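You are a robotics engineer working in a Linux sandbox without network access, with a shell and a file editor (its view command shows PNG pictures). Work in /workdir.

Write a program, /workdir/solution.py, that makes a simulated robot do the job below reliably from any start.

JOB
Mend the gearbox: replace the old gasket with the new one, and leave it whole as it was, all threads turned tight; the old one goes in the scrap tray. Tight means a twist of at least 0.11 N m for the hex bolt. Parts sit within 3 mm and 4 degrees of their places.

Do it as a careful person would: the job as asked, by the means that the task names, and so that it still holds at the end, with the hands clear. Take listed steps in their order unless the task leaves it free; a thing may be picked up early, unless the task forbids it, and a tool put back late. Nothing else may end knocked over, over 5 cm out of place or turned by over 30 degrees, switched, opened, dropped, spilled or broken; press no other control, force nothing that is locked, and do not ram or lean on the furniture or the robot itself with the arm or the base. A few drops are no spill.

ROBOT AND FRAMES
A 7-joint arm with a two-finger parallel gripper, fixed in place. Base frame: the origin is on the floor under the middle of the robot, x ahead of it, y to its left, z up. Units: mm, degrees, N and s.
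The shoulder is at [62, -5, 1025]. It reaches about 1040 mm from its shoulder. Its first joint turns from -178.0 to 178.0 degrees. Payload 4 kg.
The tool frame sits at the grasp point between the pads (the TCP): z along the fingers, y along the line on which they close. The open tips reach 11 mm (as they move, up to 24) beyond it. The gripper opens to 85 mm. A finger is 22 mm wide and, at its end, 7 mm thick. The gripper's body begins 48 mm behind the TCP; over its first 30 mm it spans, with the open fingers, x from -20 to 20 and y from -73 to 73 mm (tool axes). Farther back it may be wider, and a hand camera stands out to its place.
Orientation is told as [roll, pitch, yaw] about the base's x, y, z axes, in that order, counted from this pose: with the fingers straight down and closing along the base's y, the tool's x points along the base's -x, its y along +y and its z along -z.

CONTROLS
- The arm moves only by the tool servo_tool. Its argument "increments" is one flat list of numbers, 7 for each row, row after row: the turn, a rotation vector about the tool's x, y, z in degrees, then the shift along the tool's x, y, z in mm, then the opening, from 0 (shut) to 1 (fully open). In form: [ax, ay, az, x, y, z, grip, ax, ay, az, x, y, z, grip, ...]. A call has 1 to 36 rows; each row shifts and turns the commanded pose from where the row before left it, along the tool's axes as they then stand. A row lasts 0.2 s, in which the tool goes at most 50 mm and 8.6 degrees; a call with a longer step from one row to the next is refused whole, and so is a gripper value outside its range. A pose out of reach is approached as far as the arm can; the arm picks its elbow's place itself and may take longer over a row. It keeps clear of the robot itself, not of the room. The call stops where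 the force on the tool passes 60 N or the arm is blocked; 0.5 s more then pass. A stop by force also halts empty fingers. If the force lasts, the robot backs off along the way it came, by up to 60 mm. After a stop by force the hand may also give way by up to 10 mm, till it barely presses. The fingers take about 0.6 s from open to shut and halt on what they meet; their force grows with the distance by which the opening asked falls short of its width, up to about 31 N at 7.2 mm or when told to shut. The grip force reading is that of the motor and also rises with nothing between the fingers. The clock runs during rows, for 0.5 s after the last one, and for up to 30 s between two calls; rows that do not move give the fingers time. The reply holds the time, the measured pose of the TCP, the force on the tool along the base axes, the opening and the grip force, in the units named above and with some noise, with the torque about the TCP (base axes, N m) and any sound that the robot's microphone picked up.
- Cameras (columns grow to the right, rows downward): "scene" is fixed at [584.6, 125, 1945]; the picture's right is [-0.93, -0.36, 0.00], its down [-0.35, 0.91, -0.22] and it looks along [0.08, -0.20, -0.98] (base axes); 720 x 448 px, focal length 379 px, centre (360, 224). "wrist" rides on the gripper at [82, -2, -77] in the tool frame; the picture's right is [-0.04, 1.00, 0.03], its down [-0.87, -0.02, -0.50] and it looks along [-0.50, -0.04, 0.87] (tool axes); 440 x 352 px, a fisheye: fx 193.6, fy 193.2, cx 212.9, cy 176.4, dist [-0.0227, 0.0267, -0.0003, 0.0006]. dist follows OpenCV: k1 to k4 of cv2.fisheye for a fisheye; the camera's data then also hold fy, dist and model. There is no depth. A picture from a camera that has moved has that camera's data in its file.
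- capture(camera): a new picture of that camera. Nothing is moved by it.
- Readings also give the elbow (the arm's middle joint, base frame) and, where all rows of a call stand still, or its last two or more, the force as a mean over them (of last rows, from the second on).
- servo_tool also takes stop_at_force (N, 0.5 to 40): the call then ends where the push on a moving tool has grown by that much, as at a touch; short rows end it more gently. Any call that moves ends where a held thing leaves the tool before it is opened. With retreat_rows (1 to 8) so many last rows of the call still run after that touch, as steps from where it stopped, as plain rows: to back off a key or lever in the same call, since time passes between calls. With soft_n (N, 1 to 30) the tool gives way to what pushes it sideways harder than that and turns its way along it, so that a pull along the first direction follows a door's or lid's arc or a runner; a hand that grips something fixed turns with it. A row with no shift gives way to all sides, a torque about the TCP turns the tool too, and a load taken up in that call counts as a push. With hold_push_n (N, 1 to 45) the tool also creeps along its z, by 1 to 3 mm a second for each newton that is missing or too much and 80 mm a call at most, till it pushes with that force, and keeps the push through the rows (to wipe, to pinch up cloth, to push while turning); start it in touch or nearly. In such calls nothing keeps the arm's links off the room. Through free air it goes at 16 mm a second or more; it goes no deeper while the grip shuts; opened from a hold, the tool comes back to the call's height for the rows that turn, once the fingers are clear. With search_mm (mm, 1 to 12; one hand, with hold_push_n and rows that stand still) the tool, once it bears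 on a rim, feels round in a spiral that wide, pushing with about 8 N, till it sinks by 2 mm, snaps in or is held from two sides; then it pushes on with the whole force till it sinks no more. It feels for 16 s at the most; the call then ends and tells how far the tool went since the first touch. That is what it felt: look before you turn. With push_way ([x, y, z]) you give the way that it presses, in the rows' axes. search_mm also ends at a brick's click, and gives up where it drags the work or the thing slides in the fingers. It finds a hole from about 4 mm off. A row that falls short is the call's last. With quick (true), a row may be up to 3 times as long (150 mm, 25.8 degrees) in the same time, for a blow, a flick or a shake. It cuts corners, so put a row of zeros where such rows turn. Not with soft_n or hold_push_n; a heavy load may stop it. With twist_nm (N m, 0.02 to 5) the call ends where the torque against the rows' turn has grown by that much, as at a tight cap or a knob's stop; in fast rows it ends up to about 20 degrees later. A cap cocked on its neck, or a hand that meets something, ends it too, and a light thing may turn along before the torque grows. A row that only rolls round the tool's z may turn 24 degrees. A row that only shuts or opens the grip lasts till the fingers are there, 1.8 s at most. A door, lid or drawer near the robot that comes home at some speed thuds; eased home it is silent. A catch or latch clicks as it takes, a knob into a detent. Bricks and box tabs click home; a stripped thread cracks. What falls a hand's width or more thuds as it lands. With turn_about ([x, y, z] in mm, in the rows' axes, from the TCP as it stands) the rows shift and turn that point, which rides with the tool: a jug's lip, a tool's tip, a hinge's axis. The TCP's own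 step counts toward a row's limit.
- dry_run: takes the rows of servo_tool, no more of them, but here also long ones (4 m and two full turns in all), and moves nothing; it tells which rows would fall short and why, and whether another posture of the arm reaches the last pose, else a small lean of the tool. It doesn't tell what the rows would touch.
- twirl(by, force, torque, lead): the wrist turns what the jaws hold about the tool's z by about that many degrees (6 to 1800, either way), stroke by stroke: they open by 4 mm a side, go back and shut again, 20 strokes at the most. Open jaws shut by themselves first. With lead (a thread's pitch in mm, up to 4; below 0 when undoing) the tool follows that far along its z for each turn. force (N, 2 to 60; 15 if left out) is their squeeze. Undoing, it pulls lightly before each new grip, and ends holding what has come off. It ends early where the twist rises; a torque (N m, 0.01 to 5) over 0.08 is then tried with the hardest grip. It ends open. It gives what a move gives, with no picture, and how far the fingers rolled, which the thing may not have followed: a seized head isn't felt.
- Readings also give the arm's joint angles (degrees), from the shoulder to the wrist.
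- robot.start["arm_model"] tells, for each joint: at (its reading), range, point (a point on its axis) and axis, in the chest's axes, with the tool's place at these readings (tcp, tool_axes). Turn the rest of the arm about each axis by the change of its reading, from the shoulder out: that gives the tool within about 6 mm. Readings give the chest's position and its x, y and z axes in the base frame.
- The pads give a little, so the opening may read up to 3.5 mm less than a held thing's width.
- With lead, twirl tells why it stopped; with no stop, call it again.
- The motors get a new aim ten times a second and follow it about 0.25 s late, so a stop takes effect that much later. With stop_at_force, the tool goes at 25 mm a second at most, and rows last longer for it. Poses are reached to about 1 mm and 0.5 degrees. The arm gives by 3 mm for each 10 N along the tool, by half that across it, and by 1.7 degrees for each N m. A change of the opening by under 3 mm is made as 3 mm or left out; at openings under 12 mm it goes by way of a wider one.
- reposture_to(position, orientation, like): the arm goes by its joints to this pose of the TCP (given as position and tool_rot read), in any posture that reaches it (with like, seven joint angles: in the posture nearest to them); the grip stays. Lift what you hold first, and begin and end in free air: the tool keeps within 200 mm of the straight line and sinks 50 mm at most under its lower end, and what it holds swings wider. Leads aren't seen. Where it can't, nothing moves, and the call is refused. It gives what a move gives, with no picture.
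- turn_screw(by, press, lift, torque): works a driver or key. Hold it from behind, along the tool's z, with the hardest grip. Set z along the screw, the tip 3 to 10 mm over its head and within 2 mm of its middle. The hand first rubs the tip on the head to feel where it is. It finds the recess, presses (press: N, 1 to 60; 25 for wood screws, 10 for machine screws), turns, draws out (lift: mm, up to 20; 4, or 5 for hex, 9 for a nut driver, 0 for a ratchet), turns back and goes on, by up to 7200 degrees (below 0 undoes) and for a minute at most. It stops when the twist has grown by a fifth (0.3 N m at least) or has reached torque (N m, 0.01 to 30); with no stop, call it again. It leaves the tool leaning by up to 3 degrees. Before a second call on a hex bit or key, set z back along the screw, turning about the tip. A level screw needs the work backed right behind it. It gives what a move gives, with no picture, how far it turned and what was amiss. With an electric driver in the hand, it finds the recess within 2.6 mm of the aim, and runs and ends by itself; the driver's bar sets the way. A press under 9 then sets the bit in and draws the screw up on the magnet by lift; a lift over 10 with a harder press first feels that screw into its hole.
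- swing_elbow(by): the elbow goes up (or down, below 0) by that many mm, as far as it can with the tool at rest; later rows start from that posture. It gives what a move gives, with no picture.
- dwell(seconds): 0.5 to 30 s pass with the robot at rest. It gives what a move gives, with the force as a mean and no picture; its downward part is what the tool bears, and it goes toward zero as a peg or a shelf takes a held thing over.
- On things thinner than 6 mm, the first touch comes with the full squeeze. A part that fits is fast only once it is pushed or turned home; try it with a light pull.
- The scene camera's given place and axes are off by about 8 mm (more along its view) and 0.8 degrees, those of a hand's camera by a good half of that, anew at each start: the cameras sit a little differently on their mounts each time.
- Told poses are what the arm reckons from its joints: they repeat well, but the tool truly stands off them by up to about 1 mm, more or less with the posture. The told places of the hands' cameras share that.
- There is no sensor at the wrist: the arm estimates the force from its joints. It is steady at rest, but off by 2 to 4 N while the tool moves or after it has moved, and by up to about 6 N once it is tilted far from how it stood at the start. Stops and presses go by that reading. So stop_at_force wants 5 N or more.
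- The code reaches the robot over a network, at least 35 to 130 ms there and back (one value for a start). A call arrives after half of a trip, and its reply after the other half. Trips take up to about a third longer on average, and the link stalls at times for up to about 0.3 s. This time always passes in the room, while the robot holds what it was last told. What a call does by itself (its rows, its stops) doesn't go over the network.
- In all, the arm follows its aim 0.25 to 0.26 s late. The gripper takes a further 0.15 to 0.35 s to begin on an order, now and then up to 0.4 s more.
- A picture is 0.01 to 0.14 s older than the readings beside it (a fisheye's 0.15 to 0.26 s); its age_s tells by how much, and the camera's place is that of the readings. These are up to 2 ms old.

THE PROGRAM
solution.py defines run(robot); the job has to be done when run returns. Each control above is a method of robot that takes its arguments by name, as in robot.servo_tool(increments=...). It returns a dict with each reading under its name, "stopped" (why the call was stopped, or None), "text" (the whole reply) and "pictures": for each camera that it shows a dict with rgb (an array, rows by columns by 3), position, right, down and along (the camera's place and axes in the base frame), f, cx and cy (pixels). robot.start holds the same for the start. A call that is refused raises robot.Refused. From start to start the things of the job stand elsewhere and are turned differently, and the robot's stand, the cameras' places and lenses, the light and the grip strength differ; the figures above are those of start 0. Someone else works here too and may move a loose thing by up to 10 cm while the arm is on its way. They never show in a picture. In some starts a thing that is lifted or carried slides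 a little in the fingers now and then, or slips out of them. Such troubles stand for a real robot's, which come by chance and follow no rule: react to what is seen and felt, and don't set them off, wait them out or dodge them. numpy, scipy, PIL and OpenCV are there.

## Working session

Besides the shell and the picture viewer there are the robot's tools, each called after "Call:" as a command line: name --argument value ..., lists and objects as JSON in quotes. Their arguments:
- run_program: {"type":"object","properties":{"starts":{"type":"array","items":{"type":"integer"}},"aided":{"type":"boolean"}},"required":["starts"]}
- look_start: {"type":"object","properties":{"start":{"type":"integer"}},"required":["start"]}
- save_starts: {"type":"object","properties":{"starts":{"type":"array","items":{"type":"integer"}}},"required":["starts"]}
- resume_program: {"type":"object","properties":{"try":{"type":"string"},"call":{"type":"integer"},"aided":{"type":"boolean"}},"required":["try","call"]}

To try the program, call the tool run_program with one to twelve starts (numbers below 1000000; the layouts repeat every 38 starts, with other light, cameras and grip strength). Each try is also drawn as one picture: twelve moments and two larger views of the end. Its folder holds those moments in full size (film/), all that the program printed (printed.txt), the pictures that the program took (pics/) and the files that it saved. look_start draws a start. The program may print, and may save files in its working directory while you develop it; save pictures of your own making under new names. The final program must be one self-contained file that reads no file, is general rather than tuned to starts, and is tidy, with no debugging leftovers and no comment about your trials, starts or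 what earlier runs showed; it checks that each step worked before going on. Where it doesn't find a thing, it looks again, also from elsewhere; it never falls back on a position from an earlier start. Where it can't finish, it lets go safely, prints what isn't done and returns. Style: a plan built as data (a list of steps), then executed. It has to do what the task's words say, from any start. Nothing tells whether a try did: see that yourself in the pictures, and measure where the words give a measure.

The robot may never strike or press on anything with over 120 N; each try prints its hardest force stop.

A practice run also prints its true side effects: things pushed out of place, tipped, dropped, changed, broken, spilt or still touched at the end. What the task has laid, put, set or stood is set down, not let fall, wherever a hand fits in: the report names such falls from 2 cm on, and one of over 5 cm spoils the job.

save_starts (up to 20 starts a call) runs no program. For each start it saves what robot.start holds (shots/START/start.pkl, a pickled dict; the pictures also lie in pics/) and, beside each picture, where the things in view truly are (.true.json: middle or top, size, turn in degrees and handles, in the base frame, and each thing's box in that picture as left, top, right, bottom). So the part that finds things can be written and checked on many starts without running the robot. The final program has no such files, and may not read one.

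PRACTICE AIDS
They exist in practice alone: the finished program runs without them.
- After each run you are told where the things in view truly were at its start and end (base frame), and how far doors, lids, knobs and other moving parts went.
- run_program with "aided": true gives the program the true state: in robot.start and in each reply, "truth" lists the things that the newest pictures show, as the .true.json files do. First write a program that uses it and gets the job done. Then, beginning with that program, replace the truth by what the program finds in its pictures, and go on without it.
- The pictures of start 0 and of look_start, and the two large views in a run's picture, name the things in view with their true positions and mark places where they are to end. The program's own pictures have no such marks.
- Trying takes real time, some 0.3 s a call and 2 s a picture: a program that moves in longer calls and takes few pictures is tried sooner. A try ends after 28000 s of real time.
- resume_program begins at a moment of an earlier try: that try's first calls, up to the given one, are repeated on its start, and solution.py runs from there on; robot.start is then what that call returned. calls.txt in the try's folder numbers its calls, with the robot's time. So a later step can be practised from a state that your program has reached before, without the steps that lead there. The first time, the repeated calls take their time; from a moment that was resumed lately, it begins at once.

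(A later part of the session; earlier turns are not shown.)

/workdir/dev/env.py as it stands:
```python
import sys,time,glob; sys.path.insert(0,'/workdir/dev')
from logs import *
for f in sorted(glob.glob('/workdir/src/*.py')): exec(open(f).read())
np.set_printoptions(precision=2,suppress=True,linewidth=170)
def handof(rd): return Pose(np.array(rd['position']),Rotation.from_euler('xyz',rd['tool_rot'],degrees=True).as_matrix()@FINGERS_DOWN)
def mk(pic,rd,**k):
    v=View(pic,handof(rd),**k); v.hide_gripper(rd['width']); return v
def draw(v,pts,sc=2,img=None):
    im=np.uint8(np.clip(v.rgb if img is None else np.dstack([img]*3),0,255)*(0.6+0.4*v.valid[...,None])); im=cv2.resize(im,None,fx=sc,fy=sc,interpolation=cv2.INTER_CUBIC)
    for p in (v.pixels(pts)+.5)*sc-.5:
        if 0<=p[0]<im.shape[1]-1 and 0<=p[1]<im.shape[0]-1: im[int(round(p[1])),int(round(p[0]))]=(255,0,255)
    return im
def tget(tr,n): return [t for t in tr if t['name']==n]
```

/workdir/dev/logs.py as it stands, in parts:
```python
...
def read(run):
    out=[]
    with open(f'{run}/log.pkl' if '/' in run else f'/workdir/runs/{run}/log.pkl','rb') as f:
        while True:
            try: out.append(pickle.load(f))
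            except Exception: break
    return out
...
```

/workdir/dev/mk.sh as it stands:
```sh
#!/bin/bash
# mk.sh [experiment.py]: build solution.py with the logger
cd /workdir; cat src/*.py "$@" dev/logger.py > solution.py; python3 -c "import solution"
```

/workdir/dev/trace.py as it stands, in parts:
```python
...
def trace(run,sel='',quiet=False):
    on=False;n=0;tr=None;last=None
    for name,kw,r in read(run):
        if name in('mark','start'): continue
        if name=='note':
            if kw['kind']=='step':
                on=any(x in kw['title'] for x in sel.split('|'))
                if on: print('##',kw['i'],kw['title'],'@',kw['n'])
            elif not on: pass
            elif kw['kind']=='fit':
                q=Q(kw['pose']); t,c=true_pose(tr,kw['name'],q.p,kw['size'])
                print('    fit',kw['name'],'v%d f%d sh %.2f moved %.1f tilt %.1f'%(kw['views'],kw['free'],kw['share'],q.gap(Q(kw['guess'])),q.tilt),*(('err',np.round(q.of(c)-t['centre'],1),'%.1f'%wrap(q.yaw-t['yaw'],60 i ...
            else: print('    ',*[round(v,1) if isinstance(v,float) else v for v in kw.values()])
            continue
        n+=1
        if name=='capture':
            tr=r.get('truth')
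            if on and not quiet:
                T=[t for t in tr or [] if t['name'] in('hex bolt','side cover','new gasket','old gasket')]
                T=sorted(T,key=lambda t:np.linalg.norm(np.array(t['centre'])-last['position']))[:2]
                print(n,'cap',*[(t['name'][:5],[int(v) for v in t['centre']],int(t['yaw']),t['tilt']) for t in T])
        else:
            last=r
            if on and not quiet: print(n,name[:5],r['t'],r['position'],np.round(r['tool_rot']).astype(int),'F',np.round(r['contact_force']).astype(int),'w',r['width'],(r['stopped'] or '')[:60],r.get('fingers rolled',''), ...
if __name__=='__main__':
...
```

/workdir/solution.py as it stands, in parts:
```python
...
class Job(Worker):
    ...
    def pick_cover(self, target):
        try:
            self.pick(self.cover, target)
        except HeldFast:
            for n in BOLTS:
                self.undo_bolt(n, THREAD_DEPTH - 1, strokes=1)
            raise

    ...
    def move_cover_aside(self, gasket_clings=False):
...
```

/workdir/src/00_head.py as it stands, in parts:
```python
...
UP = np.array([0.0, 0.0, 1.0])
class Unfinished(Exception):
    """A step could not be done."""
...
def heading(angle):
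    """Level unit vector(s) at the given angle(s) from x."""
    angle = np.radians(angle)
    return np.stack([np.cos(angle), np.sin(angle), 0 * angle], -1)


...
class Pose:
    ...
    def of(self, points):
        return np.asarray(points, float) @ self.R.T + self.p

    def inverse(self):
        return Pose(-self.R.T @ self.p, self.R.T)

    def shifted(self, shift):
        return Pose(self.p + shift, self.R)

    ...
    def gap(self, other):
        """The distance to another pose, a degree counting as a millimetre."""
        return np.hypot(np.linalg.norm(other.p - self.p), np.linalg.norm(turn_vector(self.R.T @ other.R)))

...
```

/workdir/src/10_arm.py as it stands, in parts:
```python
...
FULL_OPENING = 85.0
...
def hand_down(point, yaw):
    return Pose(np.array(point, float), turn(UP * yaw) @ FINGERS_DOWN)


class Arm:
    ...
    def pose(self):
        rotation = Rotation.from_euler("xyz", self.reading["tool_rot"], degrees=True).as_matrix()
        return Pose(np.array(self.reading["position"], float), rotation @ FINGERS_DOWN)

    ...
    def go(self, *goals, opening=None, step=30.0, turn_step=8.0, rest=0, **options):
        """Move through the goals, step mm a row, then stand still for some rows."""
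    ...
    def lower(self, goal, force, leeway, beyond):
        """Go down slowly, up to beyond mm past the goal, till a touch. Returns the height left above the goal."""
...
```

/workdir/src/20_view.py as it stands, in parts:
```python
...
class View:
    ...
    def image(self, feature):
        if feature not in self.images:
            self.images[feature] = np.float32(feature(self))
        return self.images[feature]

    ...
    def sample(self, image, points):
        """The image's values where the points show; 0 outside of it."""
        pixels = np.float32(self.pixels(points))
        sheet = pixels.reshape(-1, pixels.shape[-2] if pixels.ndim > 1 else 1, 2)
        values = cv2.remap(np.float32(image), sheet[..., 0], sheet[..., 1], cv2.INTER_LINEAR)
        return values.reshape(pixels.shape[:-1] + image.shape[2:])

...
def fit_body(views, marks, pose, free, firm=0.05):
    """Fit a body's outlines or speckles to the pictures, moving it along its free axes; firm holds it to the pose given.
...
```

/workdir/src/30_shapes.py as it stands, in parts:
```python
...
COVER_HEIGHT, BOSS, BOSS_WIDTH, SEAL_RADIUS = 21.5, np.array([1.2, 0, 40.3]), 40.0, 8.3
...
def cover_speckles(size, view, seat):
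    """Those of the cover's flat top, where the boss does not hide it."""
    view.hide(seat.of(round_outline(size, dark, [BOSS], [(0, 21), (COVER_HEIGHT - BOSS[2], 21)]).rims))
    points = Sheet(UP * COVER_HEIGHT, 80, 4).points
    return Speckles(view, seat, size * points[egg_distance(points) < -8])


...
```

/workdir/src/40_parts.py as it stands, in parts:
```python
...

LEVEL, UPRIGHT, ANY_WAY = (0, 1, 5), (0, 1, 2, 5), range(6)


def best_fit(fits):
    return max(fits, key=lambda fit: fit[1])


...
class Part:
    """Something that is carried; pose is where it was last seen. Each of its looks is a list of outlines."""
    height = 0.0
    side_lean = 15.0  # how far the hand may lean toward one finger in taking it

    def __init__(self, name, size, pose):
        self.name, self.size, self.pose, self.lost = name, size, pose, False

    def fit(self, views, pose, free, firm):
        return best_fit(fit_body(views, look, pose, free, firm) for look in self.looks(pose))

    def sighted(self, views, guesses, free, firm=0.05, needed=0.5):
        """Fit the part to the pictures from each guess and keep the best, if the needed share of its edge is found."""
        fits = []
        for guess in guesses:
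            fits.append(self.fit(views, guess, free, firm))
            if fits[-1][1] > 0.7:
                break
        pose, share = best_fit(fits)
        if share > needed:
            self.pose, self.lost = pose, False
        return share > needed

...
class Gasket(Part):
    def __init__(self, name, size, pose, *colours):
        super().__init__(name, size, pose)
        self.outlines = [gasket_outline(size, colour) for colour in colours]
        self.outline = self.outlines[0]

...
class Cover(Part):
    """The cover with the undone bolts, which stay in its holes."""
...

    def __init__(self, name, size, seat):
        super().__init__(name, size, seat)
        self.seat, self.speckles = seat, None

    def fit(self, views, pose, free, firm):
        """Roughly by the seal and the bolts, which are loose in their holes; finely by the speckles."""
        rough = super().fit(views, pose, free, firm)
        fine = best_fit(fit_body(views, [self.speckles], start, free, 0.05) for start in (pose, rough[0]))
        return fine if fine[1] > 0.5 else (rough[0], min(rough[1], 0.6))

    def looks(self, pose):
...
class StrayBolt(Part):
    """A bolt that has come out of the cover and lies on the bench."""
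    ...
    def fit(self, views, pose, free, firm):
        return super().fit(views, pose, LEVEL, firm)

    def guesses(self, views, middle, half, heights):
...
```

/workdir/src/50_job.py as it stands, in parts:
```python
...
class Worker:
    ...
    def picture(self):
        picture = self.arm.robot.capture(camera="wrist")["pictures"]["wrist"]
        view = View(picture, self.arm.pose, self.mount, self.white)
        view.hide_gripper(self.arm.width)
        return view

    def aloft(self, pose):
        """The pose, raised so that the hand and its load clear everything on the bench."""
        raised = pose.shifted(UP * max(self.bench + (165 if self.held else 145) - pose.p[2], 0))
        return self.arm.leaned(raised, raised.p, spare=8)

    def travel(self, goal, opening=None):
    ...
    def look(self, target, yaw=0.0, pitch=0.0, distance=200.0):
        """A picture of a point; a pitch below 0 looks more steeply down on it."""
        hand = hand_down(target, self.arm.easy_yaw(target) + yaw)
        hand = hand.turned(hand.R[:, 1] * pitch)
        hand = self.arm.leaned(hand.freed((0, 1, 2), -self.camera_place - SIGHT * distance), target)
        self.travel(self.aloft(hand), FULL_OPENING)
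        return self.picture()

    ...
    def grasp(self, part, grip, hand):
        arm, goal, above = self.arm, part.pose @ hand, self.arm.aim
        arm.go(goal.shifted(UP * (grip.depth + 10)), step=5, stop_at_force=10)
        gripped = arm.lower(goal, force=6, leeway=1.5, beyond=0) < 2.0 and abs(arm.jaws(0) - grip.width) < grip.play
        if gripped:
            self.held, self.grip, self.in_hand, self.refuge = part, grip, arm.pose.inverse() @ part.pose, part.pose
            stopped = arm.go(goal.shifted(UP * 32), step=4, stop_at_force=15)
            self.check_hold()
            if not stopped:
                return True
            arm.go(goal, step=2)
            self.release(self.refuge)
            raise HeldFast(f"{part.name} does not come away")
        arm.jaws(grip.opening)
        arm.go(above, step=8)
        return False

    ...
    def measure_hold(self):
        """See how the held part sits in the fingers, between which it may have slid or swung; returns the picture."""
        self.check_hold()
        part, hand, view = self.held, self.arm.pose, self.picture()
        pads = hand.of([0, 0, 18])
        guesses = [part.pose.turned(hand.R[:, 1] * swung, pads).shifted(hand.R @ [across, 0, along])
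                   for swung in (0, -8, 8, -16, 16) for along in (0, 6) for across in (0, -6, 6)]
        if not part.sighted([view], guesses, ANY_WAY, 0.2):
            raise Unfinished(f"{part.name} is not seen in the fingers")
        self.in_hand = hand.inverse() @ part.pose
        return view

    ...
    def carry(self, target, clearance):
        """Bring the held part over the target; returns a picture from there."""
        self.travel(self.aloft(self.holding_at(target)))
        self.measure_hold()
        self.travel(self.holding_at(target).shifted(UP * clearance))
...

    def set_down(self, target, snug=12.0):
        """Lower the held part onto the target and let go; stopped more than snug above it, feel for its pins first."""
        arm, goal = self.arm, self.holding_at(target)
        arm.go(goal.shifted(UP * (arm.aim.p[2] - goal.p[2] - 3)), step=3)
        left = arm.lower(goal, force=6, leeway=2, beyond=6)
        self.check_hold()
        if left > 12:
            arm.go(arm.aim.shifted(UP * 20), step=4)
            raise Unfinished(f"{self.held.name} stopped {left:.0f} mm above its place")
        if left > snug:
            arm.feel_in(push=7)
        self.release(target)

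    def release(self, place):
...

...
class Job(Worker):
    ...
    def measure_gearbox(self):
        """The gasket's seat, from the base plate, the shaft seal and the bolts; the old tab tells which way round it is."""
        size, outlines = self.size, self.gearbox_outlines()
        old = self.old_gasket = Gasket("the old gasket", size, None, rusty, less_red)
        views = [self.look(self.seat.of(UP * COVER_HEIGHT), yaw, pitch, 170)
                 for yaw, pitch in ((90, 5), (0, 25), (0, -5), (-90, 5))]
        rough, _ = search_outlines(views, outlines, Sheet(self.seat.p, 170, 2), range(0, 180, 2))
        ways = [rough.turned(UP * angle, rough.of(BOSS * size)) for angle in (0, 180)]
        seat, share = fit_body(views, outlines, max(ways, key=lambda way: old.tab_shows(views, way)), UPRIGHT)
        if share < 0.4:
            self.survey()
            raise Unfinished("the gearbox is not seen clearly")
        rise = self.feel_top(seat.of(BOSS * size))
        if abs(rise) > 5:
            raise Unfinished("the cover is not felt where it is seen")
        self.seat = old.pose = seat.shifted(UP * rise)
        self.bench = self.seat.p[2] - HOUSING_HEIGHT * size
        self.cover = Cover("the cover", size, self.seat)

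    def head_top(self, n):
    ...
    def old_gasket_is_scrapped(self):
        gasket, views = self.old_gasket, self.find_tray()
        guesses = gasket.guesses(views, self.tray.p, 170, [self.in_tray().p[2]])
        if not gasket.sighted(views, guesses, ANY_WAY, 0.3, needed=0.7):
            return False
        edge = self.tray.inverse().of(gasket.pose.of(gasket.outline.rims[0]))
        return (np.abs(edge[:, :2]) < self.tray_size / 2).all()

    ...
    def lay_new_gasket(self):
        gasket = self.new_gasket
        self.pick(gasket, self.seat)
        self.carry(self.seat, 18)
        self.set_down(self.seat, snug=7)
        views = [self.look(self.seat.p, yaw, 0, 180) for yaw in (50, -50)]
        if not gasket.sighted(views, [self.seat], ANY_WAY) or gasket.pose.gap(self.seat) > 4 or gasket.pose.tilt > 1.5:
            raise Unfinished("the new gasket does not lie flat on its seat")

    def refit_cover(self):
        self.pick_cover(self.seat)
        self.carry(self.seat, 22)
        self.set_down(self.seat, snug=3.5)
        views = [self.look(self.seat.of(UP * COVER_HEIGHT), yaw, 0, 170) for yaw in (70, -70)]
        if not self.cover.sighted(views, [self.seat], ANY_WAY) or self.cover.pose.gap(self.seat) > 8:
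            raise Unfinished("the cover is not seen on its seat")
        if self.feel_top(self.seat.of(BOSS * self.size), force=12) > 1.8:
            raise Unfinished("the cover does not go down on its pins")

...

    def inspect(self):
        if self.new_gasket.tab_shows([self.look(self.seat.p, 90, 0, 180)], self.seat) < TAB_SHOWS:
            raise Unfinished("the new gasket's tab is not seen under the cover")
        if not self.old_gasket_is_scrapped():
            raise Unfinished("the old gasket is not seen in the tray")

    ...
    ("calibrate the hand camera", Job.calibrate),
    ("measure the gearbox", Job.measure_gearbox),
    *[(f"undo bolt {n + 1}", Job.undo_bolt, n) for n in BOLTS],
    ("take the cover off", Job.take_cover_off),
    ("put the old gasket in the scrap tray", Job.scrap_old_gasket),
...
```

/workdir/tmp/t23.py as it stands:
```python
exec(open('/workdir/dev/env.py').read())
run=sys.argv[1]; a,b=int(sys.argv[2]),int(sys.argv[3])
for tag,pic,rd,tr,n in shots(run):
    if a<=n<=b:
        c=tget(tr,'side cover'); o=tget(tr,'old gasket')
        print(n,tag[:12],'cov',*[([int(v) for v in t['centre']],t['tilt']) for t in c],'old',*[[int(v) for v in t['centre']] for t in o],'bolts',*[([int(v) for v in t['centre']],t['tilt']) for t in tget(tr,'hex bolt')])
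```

View /workdir/tmp/a.png

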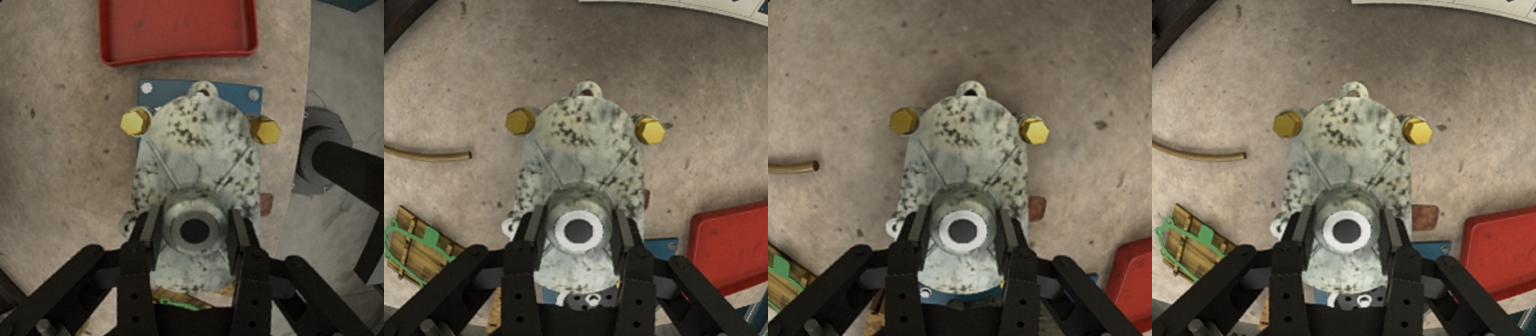

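```bash
cd /workdir && python3 - <<'E'
p='src/40_parts.py'; s=open(p).read()
s=s.replace('''    def __init__(self, name, size, seat):
        super().__init__(name, size, seat)
        self.seat, self.speckles = seat, None
''','''    def __init__(self, name, size, seat, view):
        super().__init__(name, size, seat)
        self.seat, self.speckles = seat, cover_speckles(size, view, seat)
''')
s=s.replace('''        """Roughly by the seal and the bolts, which are loose in their holes; finely by the speckles."""
        rough = super().fit(views, pose, free, firm)
        fine = best_fit(fit_body(views, [self.speckles], start, free, 0.05) for start in (pose, rough[0]))
        return fine if fine[1] > 0.5 else (rough[0], min(rough[1], 0.6))
''','''        """By the speckles where they show; the seal and the loose bolts give a rough pose, never a sure one."""
        rough, share = super().fit(views, pose, free, firm)
        fine = best_fit(fit_body(views, [self.speckles], start, free) for start in (pose, rough))
        return fine if fine[1] > SEEN else (rough, min(share, SURE))
''')
s=s.replace('''LEVEL, UPRIGHT, ANY_WAY = (0, 1, 5), (0, 1, 2, 5), range(6)
''','''LEVEL, UPRIGHT, ANY_WAY = (0, 1, 5), (0, 1, 2, 5), range(6)  # the axes along which a fit may move a part
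SEEN, SURE = 0.5, 0.7  # shares of its marks that a fit finds
''')
s=s.replace("needed=0.5):","needed=SEEN):").replace("fits[-1][1] > 0.7","fits[-1][1] > SURE").replace("share of its edge is found","share of its marks is found")
open(p,'w').write(s)
p='src/50_job.py'; s=open(p).read()
s=s.replace('''        self.cover = Cover("the cover", size, self.seat)
''','''
    def learn_cover(self):
        """Note its speckles while it is still bolted down, from the side from which it shows in the fingers."""
        self.travel(self.aloft(hand_down(self.seat.p, self.seat.yaw + 180)), FULL_OPENING)
        self.cover = Cover("the cover", self.size, self.seat, self.picture())
        if not self.cover_is_seated(within=2):
            raise Unfinished("the cover is not known again from another side")

    def cover_is_seated(self, within):
        views = [self.look(self.seat.of(UP * COVER_HEIGHT), yaw, 0, 170) for yaw in (-70, 70)]
        return self.cover.sighted(views, [self.seat], ANY_WAY, needed=SURE) and self.cover.pose.gap(self.seat) < within
''')
s=s.replace('''        views = [self.look(self.seat.of(UP * COVER_HEIGHT), yaw, 0, 170) for yaw in (70, -70)]
        if not self.cover.sighted(views, [self.seat], ANY_WAY) or self.cover.pose.gap(self.seat) > 8:
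''','''        if not self.cover_is_seated(within=8):
''')
s=s.replace('''        self.carry(self.seat, 22)
        self.set_down(self.seat, snug=3.5)''','''        self.carry(self.seat, 18)
        self.set_down(self.seat, snug=3.5, push=10)''')
s=s.replace("def set_down(self, target, snug=12.0):","def set_down(self, target, snug=12.0, push=6.0):").replace("left = arm.lower(goal, force=6, leeway=2, beyond=6)","left = arm.lower(goal, push, leeway=2, beyond=6)")
s=s.replace('''    def inspect(self):
''','''    def inspect(self):
        if not self.cover_is_seated(within=3):
            raise Unfinished("the cover does not sit as it did")
''')
s=s.replace("needed=0.7)","needed=SURE)")
s=s.replace('''    ("measure the gearbox", Job.measure_gearbox),
''','''    ("measure the gearbox", Job.measure_gearbox),
    ("note how the cover sits", Job.learn_cover),
''')
s=s.replace("self.in_hand = hand.inverse() @ part.pose","self.in_hand = self.arm.aim.inverse() @ part.pose")
s=s.replace("stopped = arm.go(goal.shifted(UP * 32), step=4, stop_at_force=15)","stopped = all(arm.go(goal.shifted(UP * 32), step=4, stop_at_force=force) for force in (15, part.pull))")
s=s.replace('''            arm.go(goal, step=2)
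            self.release(self.refuge)
''','''            arm.go(goal, step=2)
            self.release(self.refuge)
            part.pull = 30.0
''')
open(p,'w').write(s)
p='src/40_parts.py'; s=open(p).read()
s=s.replace('''    side_lean = 15.0  # how far the hand may lean toward one finger in taking it
''','''    side_lean = 15.0  # how far the hand may lean toward one finger in taking it
    pull = 15.0  # how hard it is pulled if it sticks
''')
open(p,'w').write(s)
E
cat > tmp/t31.py <<'E'
exec(open('/workdir/dev/env.py').read())
Q=lambda p:Pose(np.array(p[0]),np.array(p[1]))
for d in sorted(glob.glob('runs/048*'))+['runs/049_start53']:
    run=d[5:]; L=read(run); out=[]
    st=[kw['state'] for n,kw,r in L if n=='note' and kw['kind']=='step'][-1]; K=dict(mount=np.array(st['mount']),white=np.array(st['white'])); V=[]
    for name,kw,r in L:
        if name=='capture': V.append((r['pictures']['wrist'],last))
        elif name=='mark': tag=r
        elif name!='note': last=r
        elif kw['kind']=='fit' and 'bolt' in kw['name'] and len(out)<25:
            vs=[mk(a,b,**K) for a,b in V[-kw['views']:]]; b=StrayBolt('b',st['size'],Q(kw['guess']))
            p,sh=b.fit(vs,Q(kw['guess']),LEVEL,0.05); out.append('v%d d%d %.2f>%.2f'%(kw['views'],np.linalg.norm(vs[0].camera.p-p.p),kw['share'],sh)+(' %s'%np.int32(p.p[:2]) if '53' in run else ''))
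    print(run,' | '.join(out))
E
python3 tmp/t31.py
```

```text
048_start1 v2 d284 0.94>0.92 | v2 d226 0.90>0.88 | v1 d185 0.85>0.90
048_start2 v2 d265 0.89>0.83 | v2 d234 0.93>0.86 | v1 d189 0.79>0.79
048_start3 v2 d274 0.94>0.97 | v2 d226 0.94>0.94 | v1 d190 0.62>0.77
048_start4 v2 d282 0.87>0.75 | v2 d230 0.82>0.74 | v1 d190 0.83>0.83 | v2 d277 0.91>0.84 | v2 d229 0.89>0.87 | v1 d190 0.88>0.77
048_start5 v2 d268 0.97>0.98 | v2 d238 0.94>0.96 | v1 d202 0.87>0.92
048_start6 v2 d288 0.88>0.73 | v2 d237 0.69>0.59 | v1 d197 0.82>0.79
049_start53 v2 d405 0.56>0.47 [816 205] | v2 d250 0.44>0.50 [817 203] | v2 d514 0.95>0.91 [573 253] | v2 d246 0.49>0.51 [576 256] | v2 d417 0.92>0.92 [600 302] | v2 d248 0.61>0.60 [602 304] | v1 d211 0.52>0.62 [610 309] | v2 d286 0.63>0.64 [599 302] | v2 d247 0.64>0.53 [600 302] | v1 d210 0.53>0.62 [609 309] | v2 d292 0.66>0.71 [596 296] | v2 d247 0.62>0.55 [595 294] | v1 d201 0.33>0.35 [596 289] | v2 d288 0.68>0.62 [597 297] | v2 d246 0.66>0.55 [599 300] | v2 d395 0.70>0.56 [815 191] | v2 d280 0.40>0.22 [816 106] | v2 d515 0.95>0.92 [573 253] | v2 d248 0.50>0.47 [572 248] | v2 d417 0.95>0.92 [600 302] | v2 d247 0.61>0.58 [600 302] | v1 d203 0.38>0.46 [602 300] | v2 d289 0.67>0.65 [596 297] | v2 d246 0.57>0.53 [599 300] | v1 d610 0.50>0.00 [850 687]
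```

```bash
cd /workdir && python3 - <<'E'
p='src/40_parts.py'; s=open(p).read()
s=s.replace('''        return super().fit(views, pose, LEVEL, firm)
''','''        """It lies level; wood has its colour too, so it counts only as far as the bench round it is bare."""
        pose, share = super().fit(views, pose, LEVEL, firm)
        around = pose.of([21, 0, 0] + heading(np.arange(0, 360, 15)) * [32, 16, 0])
        return pose, share * (1 - np.mean([view.sample(view.image(brassy), around) > 0.5 for view in views]))
''')
open(p,'w').write(s)
E
python3 tmp/t31.py
```

```text
048_start1 v2 d284 0.94>0.92 | v2 d226 0.90>0.88 | v1 d185 0.85>0.90
048_start2 v2 d265 0.89>0.83 | v2 d234 0.93>0.86 | v1 d189 0.79>0.79
048_start3 v2 d274 0.94>0.95 | v2 d226 0.94>0.94 | v1 d190 0.62>0.77
048_start4 v2 d282 0.87>0.75 | v2 d230 0.82>0.74 | v1 d190 0.83>0.83 | v2 d277 0.91>0.84 | v2 d229 0.89>0.87 | v1 d190 0.88>0.77
048_start5 v2 d268 0.97>0.98 | v2 d238 0.94>0.96 | v1 d202 0.87>0.92
048_start6 v2 d288 0.88>0.73 | v2 d237 0.69>0.59 | v1 d197 0.82>0.79
049_start53 v2 d405 0.56>0.46 [816 205] | v2 d250 0.44>0.48 [817 203] | v2 d514 0.95>0.38 [573 253] | v2 d246 0.49>0.25 [576 256] | v2 d417 0.92>0.48 [600 302] | v2 d248 0.61>0.29 [602 304] | v1 d211 0.52>0.28 [610 309] | v2 d286 0.63>0.34 [599 302] | v2 d247 0.64>0.25 [600 302] | v1 d210 0.53>0.33 [609 309] | v2 d292 0.66>0.36 [596 296] | v2 d247 0.62>0.24 [595 294] | v1 d201 0.33>0.19 [596 289] | v2 d288 0.68>0.30 [597 297] | v2 d246 0.66>0.26 [599 300] | v2 d395 0.70>0.55 [815 191] | v2 d280 0.40>0.21 [816 106] | v2 d515 0.95>0.38 [573 253] | v2 d248 0.50>0.23 [572 248] | v2 d417 0.95>0.52 [600 302] | v2 d247 0.61>0.28 [600 302] | v1 d203 0.38>0.23 [602 300] | v2 d289 0.67>0.31 [596 297] | v2 d246 0.57>0.25 [599 300] | v1 d610 0.50>0.00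 [850 687]
```

```bash
cd /workdir && cat > tmp/ex26.py <<'E'

def _cycle(job,k):
    rng=np.random.default_rng(k+int(job.seat.p[0])); off=heading(rng.uniform(0,360))*(0,0,0,0,1,1,1)[k]; L=job.arm.robot
    job.pick_cover(job.seat); tgt=job.seat.shifted(off)
    job.carry(tgt,18); job.set_down(tgt,snug=3.5,push=10)
    job.cover.sighted([job.picture()],[job.seat],ANY_WAY)
    print(k,np.round(off[:2],1),'gap %.1f'%job.cover.pose.gap(job.seat),[(int(t['centre'][2]-job.seat.p[2]),t['tilt']) for t in L.truth['hex bolt']])
    if k<6: job.move_cover_aside()
PLAN=PLAN[:12]+[(f'cycle {k}',_cycle,k) for k in range(7)]+PLAN[-1:]
ATTEMPTS=3
E
dev/mk.sh tmp/ex26.py; python3 -c "
import solution; print([p[0] for p in solution.PLAN])"
```

```text
['raise the arm', 'find the things on the bench', 'calibrate the hand camera', 'measure the gearbox', 'note how the cover sits', 'undo bolt 1', 'undo bolt 2', 'undo bolt 3', 'undo bolt 4', 'take the cover off', 'put the old gasket in the scrap tray', 'lay the new gasket on the housing', 'cycle 0', 'cycle 1', 'cycle 2', 'cycle 3', 'cycle 4', 'cycle 5', 'cycle 6', 'take the hand away']
```

Call:
run_program --starts '[44,48,53,33,54,55]' --aided true

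```text
start 44: the program ran to its end; ended at 1149 s after 471 calls; force stops 0; side effects: none; picture: runs/051_start44/film.png
truly, at the start (base frame, mm): new gasket middle [651.0, 311.0, 827.0], turned 56.0 degrees; side cover middle [595.0, -38.0, 883.0], turned -87.0 degrees; hex bolt middle [629.0, 27.0, 878.0], turned -95.0 degrees; hex bolt middle [547.0, 22.0, 875.0], turned -87.0 degrees; hex bolt middle [631.0, -88.0, 876.0], turned -108.0 degrees; hex bolt middle [558.0, -92.0, 878.0], turned -117.0 degrees; old gasket middle [583.0, -38.0, 862.0], turned -87.0 degrees; scrap top [686.0, -264.0, 813.0], turned -96.0 degrees
truly, at the end (base frame, mm): new gasket middle [583.0, -39.0, 862.0], turned -87.0 degrees; side cover middle [595.0, -38.0, 883.0], turned -87.0 degrees; hex bolt middle [629.0, 27.0, 883.0], turned -15.0 degrees; hex bolt middle [547.0, 22.0, 883.0], turned -164.0 degrees; hex bolt middle [631.0, -88.0, 883.0], turned 36.0 degrees; hex bolt middle [558.0, -92.0, 883.0], turned 108.0 degrees; old gasket middle [682.0, -266.0, 814.0], turned -95.0 degrees; scrap top [686.0, -264.0, 813.0], turned -96.0 degrees; bolt block middle [568.0, 91.0, 828.0], turned -101.0 degrees
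truly, parts that move: choke lever turns from 0 (shut) to 45 (open) degrees: -0 at the start, -0 to -0 on the way, -0 at the end; fuel tap turns from 0 (shut) to 60 (open) degrees: 0.1 at the start, 0.1 to 0.1 on the way, 0.1 at the end; throttle lever turns from 0 (shut) to 30 (open) degrees: 0 at the start, 0 to 0 on the way, 0 at the end; ignition switch turns from 0 (shut) to 90 (open) degrees: 0 at the start, 0 to 0 on the way, 0 at the end; starter lever turns from 0 (shut) to 90 (open) degrees: -0 at the start, -0 to -0 on the way, -0 at the end
0 [-0.  0.] gap 0.4 [(20, 0), (20, 0), (20, 0), (20, 0)]
Trouble with the step 'cycle 0': the cover does not come away
0 [-0.  0.] gap 0.3 [(20, 0), (20, 0), (20, 0), (20, 0)]
1 [0. 0.] gap 0.3 [(20, 0), (20, 0), (20, 0), (20, 0)]
2 [-0. -0.] gap 0.3 [(20, 0), (20, 0), (20, 0), (20, 0)]
3 [-0.  0.] gap 0.2 [(20, 0), (20, 0), (20, 0), (20, 0)]
4 [-0.8 -0.5] gap 0.2 [(20, 0), (20, 0), (20, 0), (20, 0)]
5 [-0.6 -0.8] gap 0.3 [(20, 0), (20, 0), (20, 0), (20, 0)]
6 [ 0. -1.] gap 0.4 [(20, 0), (20, 0), (20, 0), (20, 0)]
The gearbox is mended.

start 48: the program ran to its end; ended at 880 s after 315 calls; force stops 0; side effects: none; picture: runs/051_start48/film.png
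truly, at the start (base frame, mm): new gasket middle [557.0, 354.0, 808.0], turned -55.0 degrees; side cover middle [612.0, 15.0, 868.0], turned -84.0 degrees; hex bolt middle [645.0, 84.0, 861.0], turned 112.0 degrees; hex bolt middle [560.0, 75.0, 862.0], turned 88.0 degrees; hex bolt middle [651.0, -35.0, 861.0], turned -80.0 degrees; hex bolt middle [576.0, -42.0, 860.0], turned -84.0 degrees; old gasket middle [600.0, 14.0, 847.0], turned -84.0 degrees; scrap top [673.0, -203.0, 796.0], turned -77.0 degrees; scrap tray middle [673.0, -203.0, 807.0], turned -77.0 degrees; bolt block middle [612.0, 200.0, 807.0], turned -31.0 degrees
truly, at the end (base frame, mm): new gasket middle [600.0, 14.0, 847.0], turned -84.0 degrees; side cover middle [612.0, 16.0, 868.0], turned -84.0 degrees; hex bolt middle [645.0, 84.0, 866.0], turned 37.0 degrees; hex bolt middle [560.0, 75.0, 866.0], turned -144.0 degrees; hex bolt middle [651.0, -35.0, 866.0], turned -118.0 degrees; hex bolt middle [576.0, -42.0, 866.0], turned -107.0 degrees; old gasket middle [670.0, -202.0, 797.0], turned -77.0 degrees; scrap top [672.0, -203.0, 796.0], turned -77.0 degrees; bolt block middle [612.0, 200.0, 807.0], turned -31.0 degrees; scrap tray middle [672.0, -203.0, 807.0], turned -77.0 degrees
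truly, parts that move: choke lever turns from 0 (shut) to 45 (open) degrees: -0 at the start, -0 to -0 on the way, -0 at the end; fuel tap turns from 0 (shut) to 60 (open) degrees: 0.1 at the start, 0.1 to 0.1 on the way, 0.1 at the end; throttle lever turns from 0 (shut) to 30 (open) degrees: 0 at the start, 0 to 0 on the way, 0 at the end; ignition switch turns from 0 (shut) to 90 (open) degrees: 0 at the start, 0 to 0 on the way, 0 at the end
0 [-0. -0.] gap 1.0 [(19, 0), (19, 0), (19, 0), (19, 0)]
Trouble with the step 'cycle 0': the cover does not come away
0 [-0. -0.] gap 1.1 [(19, 0), (19, 0), (19, 0), (19, 0)]
Trouble with the step 'cycle 0': stopped in row 2: the held thing left the tool; the commanded pose is now the measured one
Trouble with the step 'cycle 0': stopped in row 2: the held thing left the tool; the commanded pose is now the measured one
Not done: cycle 0; cycle 1; cycle 2; cycle 3; cycle 4; cycle 5; cycle 6

start 53: the program ran to its end; ended at 1103 s after 464 calls; force stops 0; side effects: gc bolt2 on the floor; picture: runs/051_start53/film.png
truly, at the start (base frame, mm): new gasket middle [659.0, 249.0, 816.0], turned 63.0 degrees; side cover middle [639.0, -63.0, 877.0], turned -87.0 degrees; hex bolt middle [676.0, 4.0, 869.0], turned -87.0 degrees; hex bolt middle [590.0, 0.0, 869.0], turned -87.0 degrees; hex bolt middle [676.0, -116.0, 869.0], turned 124.0 degrees; hex bolt middle [600.0, -120.0, 870.0], turned -162.0 degrees; old gasket middle [627.0, -64.0, 855.0], turned -87.0 degrees; scrap top [687.0, -301.0, 804.0], turned -80.0 degrees; bolt block middle [601.0, 102.0, 818.0], turned -108.0 degrees; scrap tray middle [687.0, -301.0, 815.0], turned -80.0 degrees
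truly, at the end (base frame, mm): new gasket middle [627.0, -64.0, 855.0], turned -88.0 degrees; side cover middle [639.0, -63.0, 877.0], turned -88.0 degrees; hex bolt middle [723.0, 22.0, 806.0], turned -142.0 degrees; hex bolt middle [676.0, -116.0, 874.0], turned 135.0 degrees; hex bolt middle [600.0, -120.0, 874.0], turned 20.0 degrees; old gasket middle [676.0, -303.0, 805.0], turned -79.0 degrees; scrap top [687.0, -301.0, 804.0], turned -80.0 degrees; bolt block middle [601.0, 102.0, 818.0], turned -108.0 degrees; gasket rest middle [638.0, 244.0, 807.0], turned -119.0 degrees
truly, parts that move: choke lever turns from 0 (shut) to 45 (open) degrees: -0 at the start, -0 to -0 on the way, -0 at the end; fuel tap turns from 0 (shut) to 60 (open) degrees: 0.1 at the start, 0.1 to 0.1 on the way, 0.1 at the end; throttle lever turns from 0 (shut) to 30 (open) degrees: 0 at the start, 0 to 0 on the way, 0 at the end; ignition switch turns from 0 (shut) to 90 (open) degrees: 0 at the start, 0 to 0 on the way, 0 at the end
0 [ 0. -0.] gap 0.6 [(28, 80), (-848, 80), (18, 0), (18, 0)]
Trouble with the step 'cycle 0': in turning bolt 1: the fingers found no head
0 [ 0. -0.] gap 0.4 [(28, 80), (-848, 80), (18, 0), (18, 0)]
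1 [-0.  0.] gap 0.5 [(-49, 81), (-848, 80), (18, 0), (18, 0)]
2 [-0.  0.] gap 0.4 [(-49, 81), (-848, 80), (18, 0), (18, 0)]
3 [-0.  0.] gap 0.5 [(-49, 81), (-848, 80), (18, 0), (18, 0)]
4 [ 0.9 -0.5] gap 0.7 [(-49, 81), (-848, 80), (18, 0), (18, 0)]
5 [-0.9 -0.4] gap 0.3 [(-49, 81), (-848, 80), (18, 0), (18, 0)]
6 [0.9 0.4] gap 0.5 [(-49, 81), (-848, 80), (18, 0), (18, 0)]
The gearbox is mended.

start 33: the program ran to its end; ended at 1483 s after 583 calls; force stops 0; side effects: none; picture: runs/051_start33/film.png
truly, at the start (base frame, mm): new gasket middle [717.0, 208.0, 812.0], turned 94.0 degrees; side cover middle [686.0, -142.0, 870.0], turned -94.0 degrees; hex bolt middle [716.0, -197.0, 863.0], turned -126.0 degrees; hex bolt middle [642.0, -192.0, 862.0], turned -94.0 degrees; old gasket middle [674.0, -141.0, 849.0], turned -94.0 degrees; scrap top [658.0, -389.0, 799.0], turned -94.0 degrees; bolt block middle [713.0, 43.0, 809.0], turned -70.0 degrees; gasket rest middle [712.0, 197.0, 803.0], turned -81.0 degrees
truly, at the end (base frame, mm): new gasket middle [674.0, -141.0, 849.0], turned -94.0 degrees; side cover middle [686.0, -141.0, 870.0], turned -94.0 degrees; hex bolt middle [729.0, -81.0, 869.0], turned 156.0 degrees; hex bolt middle [645.0, -75.0, 869.0], turned -125.0 degrees; hex bolt middle [716.0, -197.0, 869.0], turned 70.0 degrees; hex bolt middle [642.0, -192.0, 869.0], turned 74.0 degrees; old gasket middle [653.0, -387.0, 800.0], turned -94.0 degrees; scrap top [658.0, -389.0, 799.0], turned -94.0 degrees; bolt block middle [713.0, 43.0, 809.0], turned -70.0 degrees; gasket rest middle [712.0, 197.0, 803.0], turned -81.0 degrees
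truly, parts that move: fuel tap turns from 0 (shut) to 60 (open) degrees: 0.1 at the start, 0.1 to 0.1 on the way, 0.1 at the end; choke lever turns from 0 (shut) to 45 (open) degrees: -0 at the start, -0 to -0 on the way, -0 at the end; throttle lever turns from 0 (shut) to 30 (open) degrees: 0 at the start, 0 to 0 on the way, 0 at the end; ignition switch turns from 0 (shut) to 90 (open) degrees: 0 at the start, 0 to 0 on the way, 0 at the end
0 [-0.  0.] gap 0.2 [(20, 0), (20, 0), (20, 0), (20, 0)]
Trouble with the step 'cycle 0': the cover does not come away
Trouble with the step 'cycle 0': the cover does not come away
0 [-0.  0.] gap 0.4 [(20, 0), (20, 0), (20, 0), (20, 0)]
1 [ 0. -0.] gap 0.3 [(20, 0), (20, 0), (20, 0), (20, 0)]
2 [-0. -0.] gap 0.3 [(20, 0), (20, 0), (20, 0), (20, 0)]
3 [-0. -0.] gap 0.4 [(20, 0), (20, 0), (20, 0), (20, 0)]
4 [-1. -0.] gap 0.4 [(20, 0), (20, 0), (20, 0), (20, 0)]
5 [0.7 0.7] gap 0.3 [(20, 0), (20, 0), (20, 0), (20, 0)]
Trouble with the step 'cycle 5': the cover does not come away
5 [0.7 0.7] gap 0.3 [(20, 0), (20, 0), (20, 0), (20, 0)]
6 [1. 0.] gap 0.7 [(20, 0), (20, 0), (20, 0), (20, 0)]
The gearbox is mended.

start 54: the program ran to its end; ended at 1116 s after 472 calls; force stops 0; side effects: none; picture: runs/051_start54/film.png
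truly, at the start (base frame, mm): new gasket middle [656.0, 206.0, 824.0], turned -90.0 degrees; side cover middle [672.0, -84.0, 883.0], turned -87.0 degrees; hex bolt middle [707.0, -18.0, 875.0], turned -87.0 degrees; hex bolt middle [623.0, -23.0, 876.0], turned -169.0 degrees; hex bolt middle [708.0, -136.0, 876.0], turned 42.0 degrees; hex bolt middle [634.0, -140.0, 875.0], turned 84.0 degrees; old gasket middle [660.0, -85.0, 862.0], turned -87.0 degrees; scrap top [713.0, -313.0, 811.0], turned -75.0 degrees
truly, at the end (base frame, mm): new gasket middle [659.0, -85.0, 862.0], turned -87.0 degrees; side cover middle [671.0, -84.0, 883.0], turned -87.0 degrees; hex bolt middle [742.0, 23.0, 814.0], turned -6.0 degrees; hex bolt middle [623.0, -23.0, 881.0], turned 20.0 degrees; hex bolt middle [708.0, -136.0, 881.0], turned 69.0 degrees; hex bolt middle [634.0, -140.0, 881.0], turned 127.0 degrees; old gasket middle [708.0, -313.0, 812.0], turned -75.0 degrees; scrap top [713.0, -313.0, 811.0], turned -75.0 degrees; bolt block middle [671.0, 67.0, 822.0], turned -79.0 degrees; gasket rest middle [661.0, 210.0, 816.0], turned -74.0 degrees
truly, parts that move: choke lever turns from 0 (shut) to 45 (open) degrees: -0 at the start, -0 to -0 on the way, -0 at the end; fuel tap turns from 0 (shut) to 60 (open) degrees: 0.1 at the start, 0.1 to 0.1 on the way, 0.1 at the end; throttle lever turns from 0 (shut) to 30 (open) degrees: 0 at the start, 0 to 0 on the way, 0 at the end; ignition switch turns from 0 (shut) to 90 (open) degrees: 0 at the start, 0 to 0 on the way, 0 at the end
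0 [-0.  0.] gap 0.6 [(19, 0), (19, 0), (19, 0), (19, 0)]
Trouble with the step 'cycle 0': the cover does not come away
0 [-0.  0.] gap 0.4 [(-47, 80), (19, 0), (19, 0), (19, 0)]
1 [0. 0.] gap 0.4 [(-47, 80), (19, 0), (19, 0), (19, 0)]
2 [0. 0.] gap 0.6 [(-47, 80), (19, 0), (19, 0), (19, 0)]
3 [-0.  0.] gap 0.4 [(-47, 80), (19, 0), (19, 0), (19, 0)]
4 [-0.8 -0.6] gap 0.3 [(-47, 80), (19, 0), (19, 0), (19, 0)]
5 [ 1. -0.] gap 0.7 [(-47, 80), (19, 0), (19, 0), (19, 0)]
6 [-0.6  0.8] gap 0.5 [(-47, 80), (19, 0), (19, 0), (19, 0)]
The gearbox is mended.

start 55: the program ran to its end; ended at 1125 s after 485 calls; force stops 0; side effects: none; picture: runs/051_start55/film.png
truly, at the start (base frame, mm): new gasket middle [540.0, 316.0, 810.0], turned 133.0 degrees; side cover middle [552.0, -33.0, 867.0], turned -91.0 degrees; hex bolt middle [592.0, 30.0, 860.0], turned 120.0 degrees; hex bolt middle [508.0, 32.0, 859.0], turned -91.0 degrees; hex bolt middle [585.0, -87.0, 859.0], turned -91.0 degrees; hex bolt middle [511.0, -86.0, 861.0], turned 107.0 degrees; old gasket middle [540.0, -33.0, 846.0], turned -91.0 degrees; scrap top [568.0, -270.0, 796.0], turned -93.0 degrees
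truly, at the end (base frame, mm): new gasket middle [541.0, -32.0, 846.0], turned -91.0 degrees; side cover middle [552.0, -33.0, 867.0], turned -91.0 degrees; hex bolt middle [592.0, 30.0, 866.0], turned -131.0 degrees; hex bolt middle [508.0, 32.0, 866.0], turned -161.0 degrees; hex bolt middle [585.0, -87.0, 866.0], turned 96.0 degrees; hex bolt middle [511.0, -86.0, 866.0], turned -129.0 degrees; old gasket middle [564.0, -270.0, 796.0], turned -94.0 degrees; scrap top [568.0, -270.0, 796.0], turned -93.0 degrees; bolt block middle [595.0, 146.0, 806.0], turned -91.0 degrees; scrap tray middle [568.0, -270.0, 806.0], turned -93.0 degrees; gasket rest middle [548.0, 307.0, 800.0], turned -74.0 degrees
truly, parts that move: choke lever turns from 0 (shut) to 45 (open) degrees: -0 at the start, -0 to -0 on the way, -0 at the end; fuel tap turns from 0 (shut) to 60 (open) degrees: 0.1 at the start, 0.1 to 0.1 on the way, 0.1 at the end; throttle lever turns from 0 (shut) to 30 (open) degrees: 0 at the start, 0 to 0 on the way, 0 at the end; ignition switch turns from 0 (shut) to 90 (open) degrees: 0 at the start, 0 to 0 on the way, 0 at the end
0 [0. 0.] gap 0.4 [(20, 0), (20, 0), (20, 0), (20, 0)]
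Trouble with the step 'cycle 0': the cover does not come away
Trouble with the step 'cycle 0': the cover slipped out of the fingers
0 [0. 0.] gap 0.3 [(20, 0), (20, 0), (20, 0), (20, 0)]
1 [-0.  0.] gap 0.3 [(20, 0), (20, 0), (20, 0), (20, 0)]
2 [ 0. -0.] gap 0.1 [(20, 0), (20, 0), (20, 0), (20, 0)]
3 [0. 0.] gap 0.3 [(20, 0), (20, 0), (20, 0), (20, 0)]
4 [-0.3 -1. ] gap 0.3 [(20, 0), (20, 0), (20, 0), (20, 0)]
5 [ 1.  -0.1] gap 0.6 [(20, 0), (20, 0), (20, 0), (20, 0)]
6 [0.2 1. ] gap 0.6 [(20, 0), (20, 0), (20, 0), (20, 0)]
The gearbox is mended.
```

```bash
cd /workdir && sed -i "s/r.get('sound','')/r.get('heard','')/" dev/trace.py && python3 dev/trace.py 051_start53 'cycle 0' | cut -c1-150 | sed -n 1,32p; python3 dev/trace.py 051_start53 'new gasket' -q | tail -3 | cut -c1-150
```

```text
## 12 cycle 0 @ 214
215 servo 676.3 [799.2, 8.6, 881.5] [   0    6 -180] F [-1 -2 -1] w 68.5   
216 cap ('side ', [805, 11, 821], 1, 0) ('hex b', [860, 46, 821], -135, 0)
    fit the cover v1 f3 sh 0.84 moved 0.7 tilt 0.0 err [ 0.6  0.2 -0.7] -0.5 ttilt 0
217 servo 677.8 [799.5, 8.6, 866.8] [   0    6 -180] F [-2 -1  0] w 68.5   
218 servo 681.0 [799.4, 8.8, 849.8] [   0    6 -180] F [-1 -1  1] w 68.5   
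     lower 0.1
219 servo 682.7 [799.4, 8.2, 849.9] [   0    6 -180] F [-1  0  1] w 41.2   
220 servo 685.1 [799.6, 8.7, 881.7] [   0    6 -180] F [-1 -1 -5] w 41.2   
221 servo 689.7 [635.5, -57.2, 964.4] [ 0  6 93] F [-1  0 -4] w 41.2   
222 cap ('side ', [639, -63, 935], -87, 0) ('hex b', [676, -116, 927], 137, 0)
    fit the cover v1 f6 sh 0.85 moved 1.4 tilt 1.1 err [-0.2  0.1 -0.4] -0.3 ttilt 0
223 servo 691.7 [634.7, -57.7, 924.3] [ 0  6 92] F [ 1  1 -5] w 41.2   
224 cap ('side ', [638, -63, 895], -87, 1) ('new g', [626, -64, 855], -87, 0)
    fit the cover v1 f6 sh 0.81 moved 2.9 tilt 2.6 err [ 1.  -0.3 -0.1] -0.7 ttilt 1
225 servo 693.1 [634.8, -57.5, 921.2] [ 0  6 92] F [ 0 -2 -3] w 41.2   
226 servo 696.8 [634.6, -57.1, 905.1] [ 1  6 92] F [ 0 -2  6] w 41.6   thud
     lower -1.2
227 servo 698.9 [634.7, -57.1, 905.2] [ 1  6 92] F [ 0 -2  0] w 68.7   
228 servo 700.9 [634.6, -57.7, 929.9] [ 0  6 92] F [-1 -2  0] w 68.7   
229 cap ('side ', [639, -63, 877], -88, 0) ('hex b', [643, -23, 884], -94, 80)
    fit the cover v1 f6 sh 0.66 moved 4.1 tilt 3.3 err [ 0.6  0.6 -1.5] 0.2 ttilt 0
230 servo 702.8 [635.3, -57.1, 937.6] [ 0  6 92] F [ 0 -2 -1] w 68.7   
231 cap ('side ', [639, -63, 877], -88, 0) ('hex b', [643, -23, 884], -94, 80)
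    fit the cover v1 f3 sh 0.55 moved 0.8 tilt 0.0 err [-0.5 -0.1 -1.1] 0.5 ttilt 0
232 servo 704.4 [635.3, -57.1, 923.0] [ 0  6 92] F [-2 -2 -1] w 68.7   
233 servo 707.6 [635.6, -58.2, 904.9] [ 0  6 92] F [-2 -2  0] w 68.7   
     lower -0.5
234 servo 709.4 [635.5, -57.4, 905.7] [ 0  6 92] F [-1 -1  0] w 41.2   
235 servo 710.8 [635.5, -57.4, 905.7] [ 0  6 92] F [-1 -2 -1] w 41.2 stopped in row 4: the force on the tool changed by as much a  
236 servo 712.2 [635.4, -57.6, 905.9] [ 0  6 92] F [-3 -1  0] w 41.2 stopped in row 4: the force on the tool changed by as much a  
237 servo 713.1 [635.4, -57.6, 905.9] [ 0  6 92] F [-4 -2  0] w 41.2   
    fit the new gasket v1 f6 sh 1.00 moved 0.6 tilt 0.1 err [ 0.7  0.9 -0.2] -0.1 ttilt 0
     lower 2.8
    fit the new gasket v2 f6 sh 0.98 moved 0.9 tilt 0.3 err [0.3 0.4 0. ] -0.2 ttilt 0
```

```bash
cd /workdir && python3 tmp/t23.py 051_start54 150 300 | grep -B2 -m1 ', 80)'; python3 dev/trace.py 051_start54 'cycle 0' | grep -n 'thud\|click' | cut -c1-170;  python3 dev/trace.py 051_start48 'cycle 0' | grep -B6 -A3 -m1 'held thing' | cut -c1-160
```

```text
263 cycle 0 cov ([672, -85, 943], 4) old [708, -313, 812] bolts ([708, -19, 937], 4) ([623, -24, 932], 4) ([710, -136, 938], 4) ([635, -140, 933], 4)
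265 cycle 0 cov ([671, -84, 901], 0) old [708, -313, 812] bolts ([707, -18, 893], 0) ([622, -23, 893], 0) ([709, -135, 893], 0) ([634, -140, 893], 0)
272 cycle 0 cov ([672, -84, 883], 0) old [708, -313, 812] bolts ([753, 19, 814], 80) ([623, -23, 881], 0) ([708, -136, 881], 0) ([634, -140, 881], 0)
101:267 servo 776.8 [670.2, -78.4, 915.8] [ 3 -1 94] F [-2 -1 -3] w 40.3 stopped in row 14: the force on the tool changed by as much   thud
270 servo 770.0 [607.8, 19.9, 914.1] [ 0  0 96] F [1 0 2] w 68.0   
271 servo 773.0 [607.6, 19.6, 895.8] [ 0  0 96] F [0 0 2] w 68.0   
     lower -0.1
272 servo 774.9 [607.7, 19.4, 895.8] [ 0  0 96] F [1 0 1] w 40.8   
273 servo 776.5 [607.2, 19.8, 901.1] [ 0  0 96] F [-1  1 -4] w 40.8 stopped in row 5: the force on the tool changed by as much a  
274 servo 778.4 [606.0, 21.2, 916.8] [ 0  0 96] F [ -2   2 -26] w 40.0   
275 servo 779.2 [608.6, 18.4, 959.8] [ 0  0 96] F [ 1 -1  0] w 30.0 stopped in row 2: the held thing left the tool; the commande  
     trouble Unfinished('stopped in row 2: the held thing left the tool; the commanded pose is now the measured one')
276 servo 783.2 [738.0, 194.1, 956.3] [   0    3 -164] F [ 0  0 -1] w 0.0   
277 servo 791.1 [738.1, 193.6, 903.6] [   0    2 -164] F [ 1  0 -1] w 0.0   
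```

```bash
cd /workdir && cat > tmp/mkrep.py <<'E'
exec(open('/workdir/dev/env.py').read())
run,call=sys.argv[1],int(sys.argv[2]); cuts=eval(sys.argv[3])
C=[(n,kw) for n,kw,r in read(run) if n not in('mark','note','start')]
kw=C[call-1][1]; print(len(kw['increments'])//7,kw['increments'][:7],{k:v for k,v in kw.items() if k!='increments'})
open('/workdir/solution.py','w').write(f'''
def run(robot):
    kw={kw!r}; inc=kw.pop('increments'); cuts={cuts!r}
    for a,b in zip(cuts,cuts[1:]):
        r=robot.servo_tool(increments=inc[7*a:7*b],**kw)
        tr=robot.capture(camera='wrist')['truth']
        print(b,r['position'][2],r['contact_force'],r.get('heard',''),*[(t['name'][:3],*[int(v) for v in t['centre']],int(t['yaw']),t['tilt']) for t in tr if t['name'] in('side cover','hex bolt','new gasket')])
''')
E
python3 tmp/mkrep.py 051_start53 226 '[0,7,15]'
```

```text
15 [-0.0, 0.0, 0.0, -0.1, -0.0, 1.4, 0.0] {'stop_at_force': 10}
```

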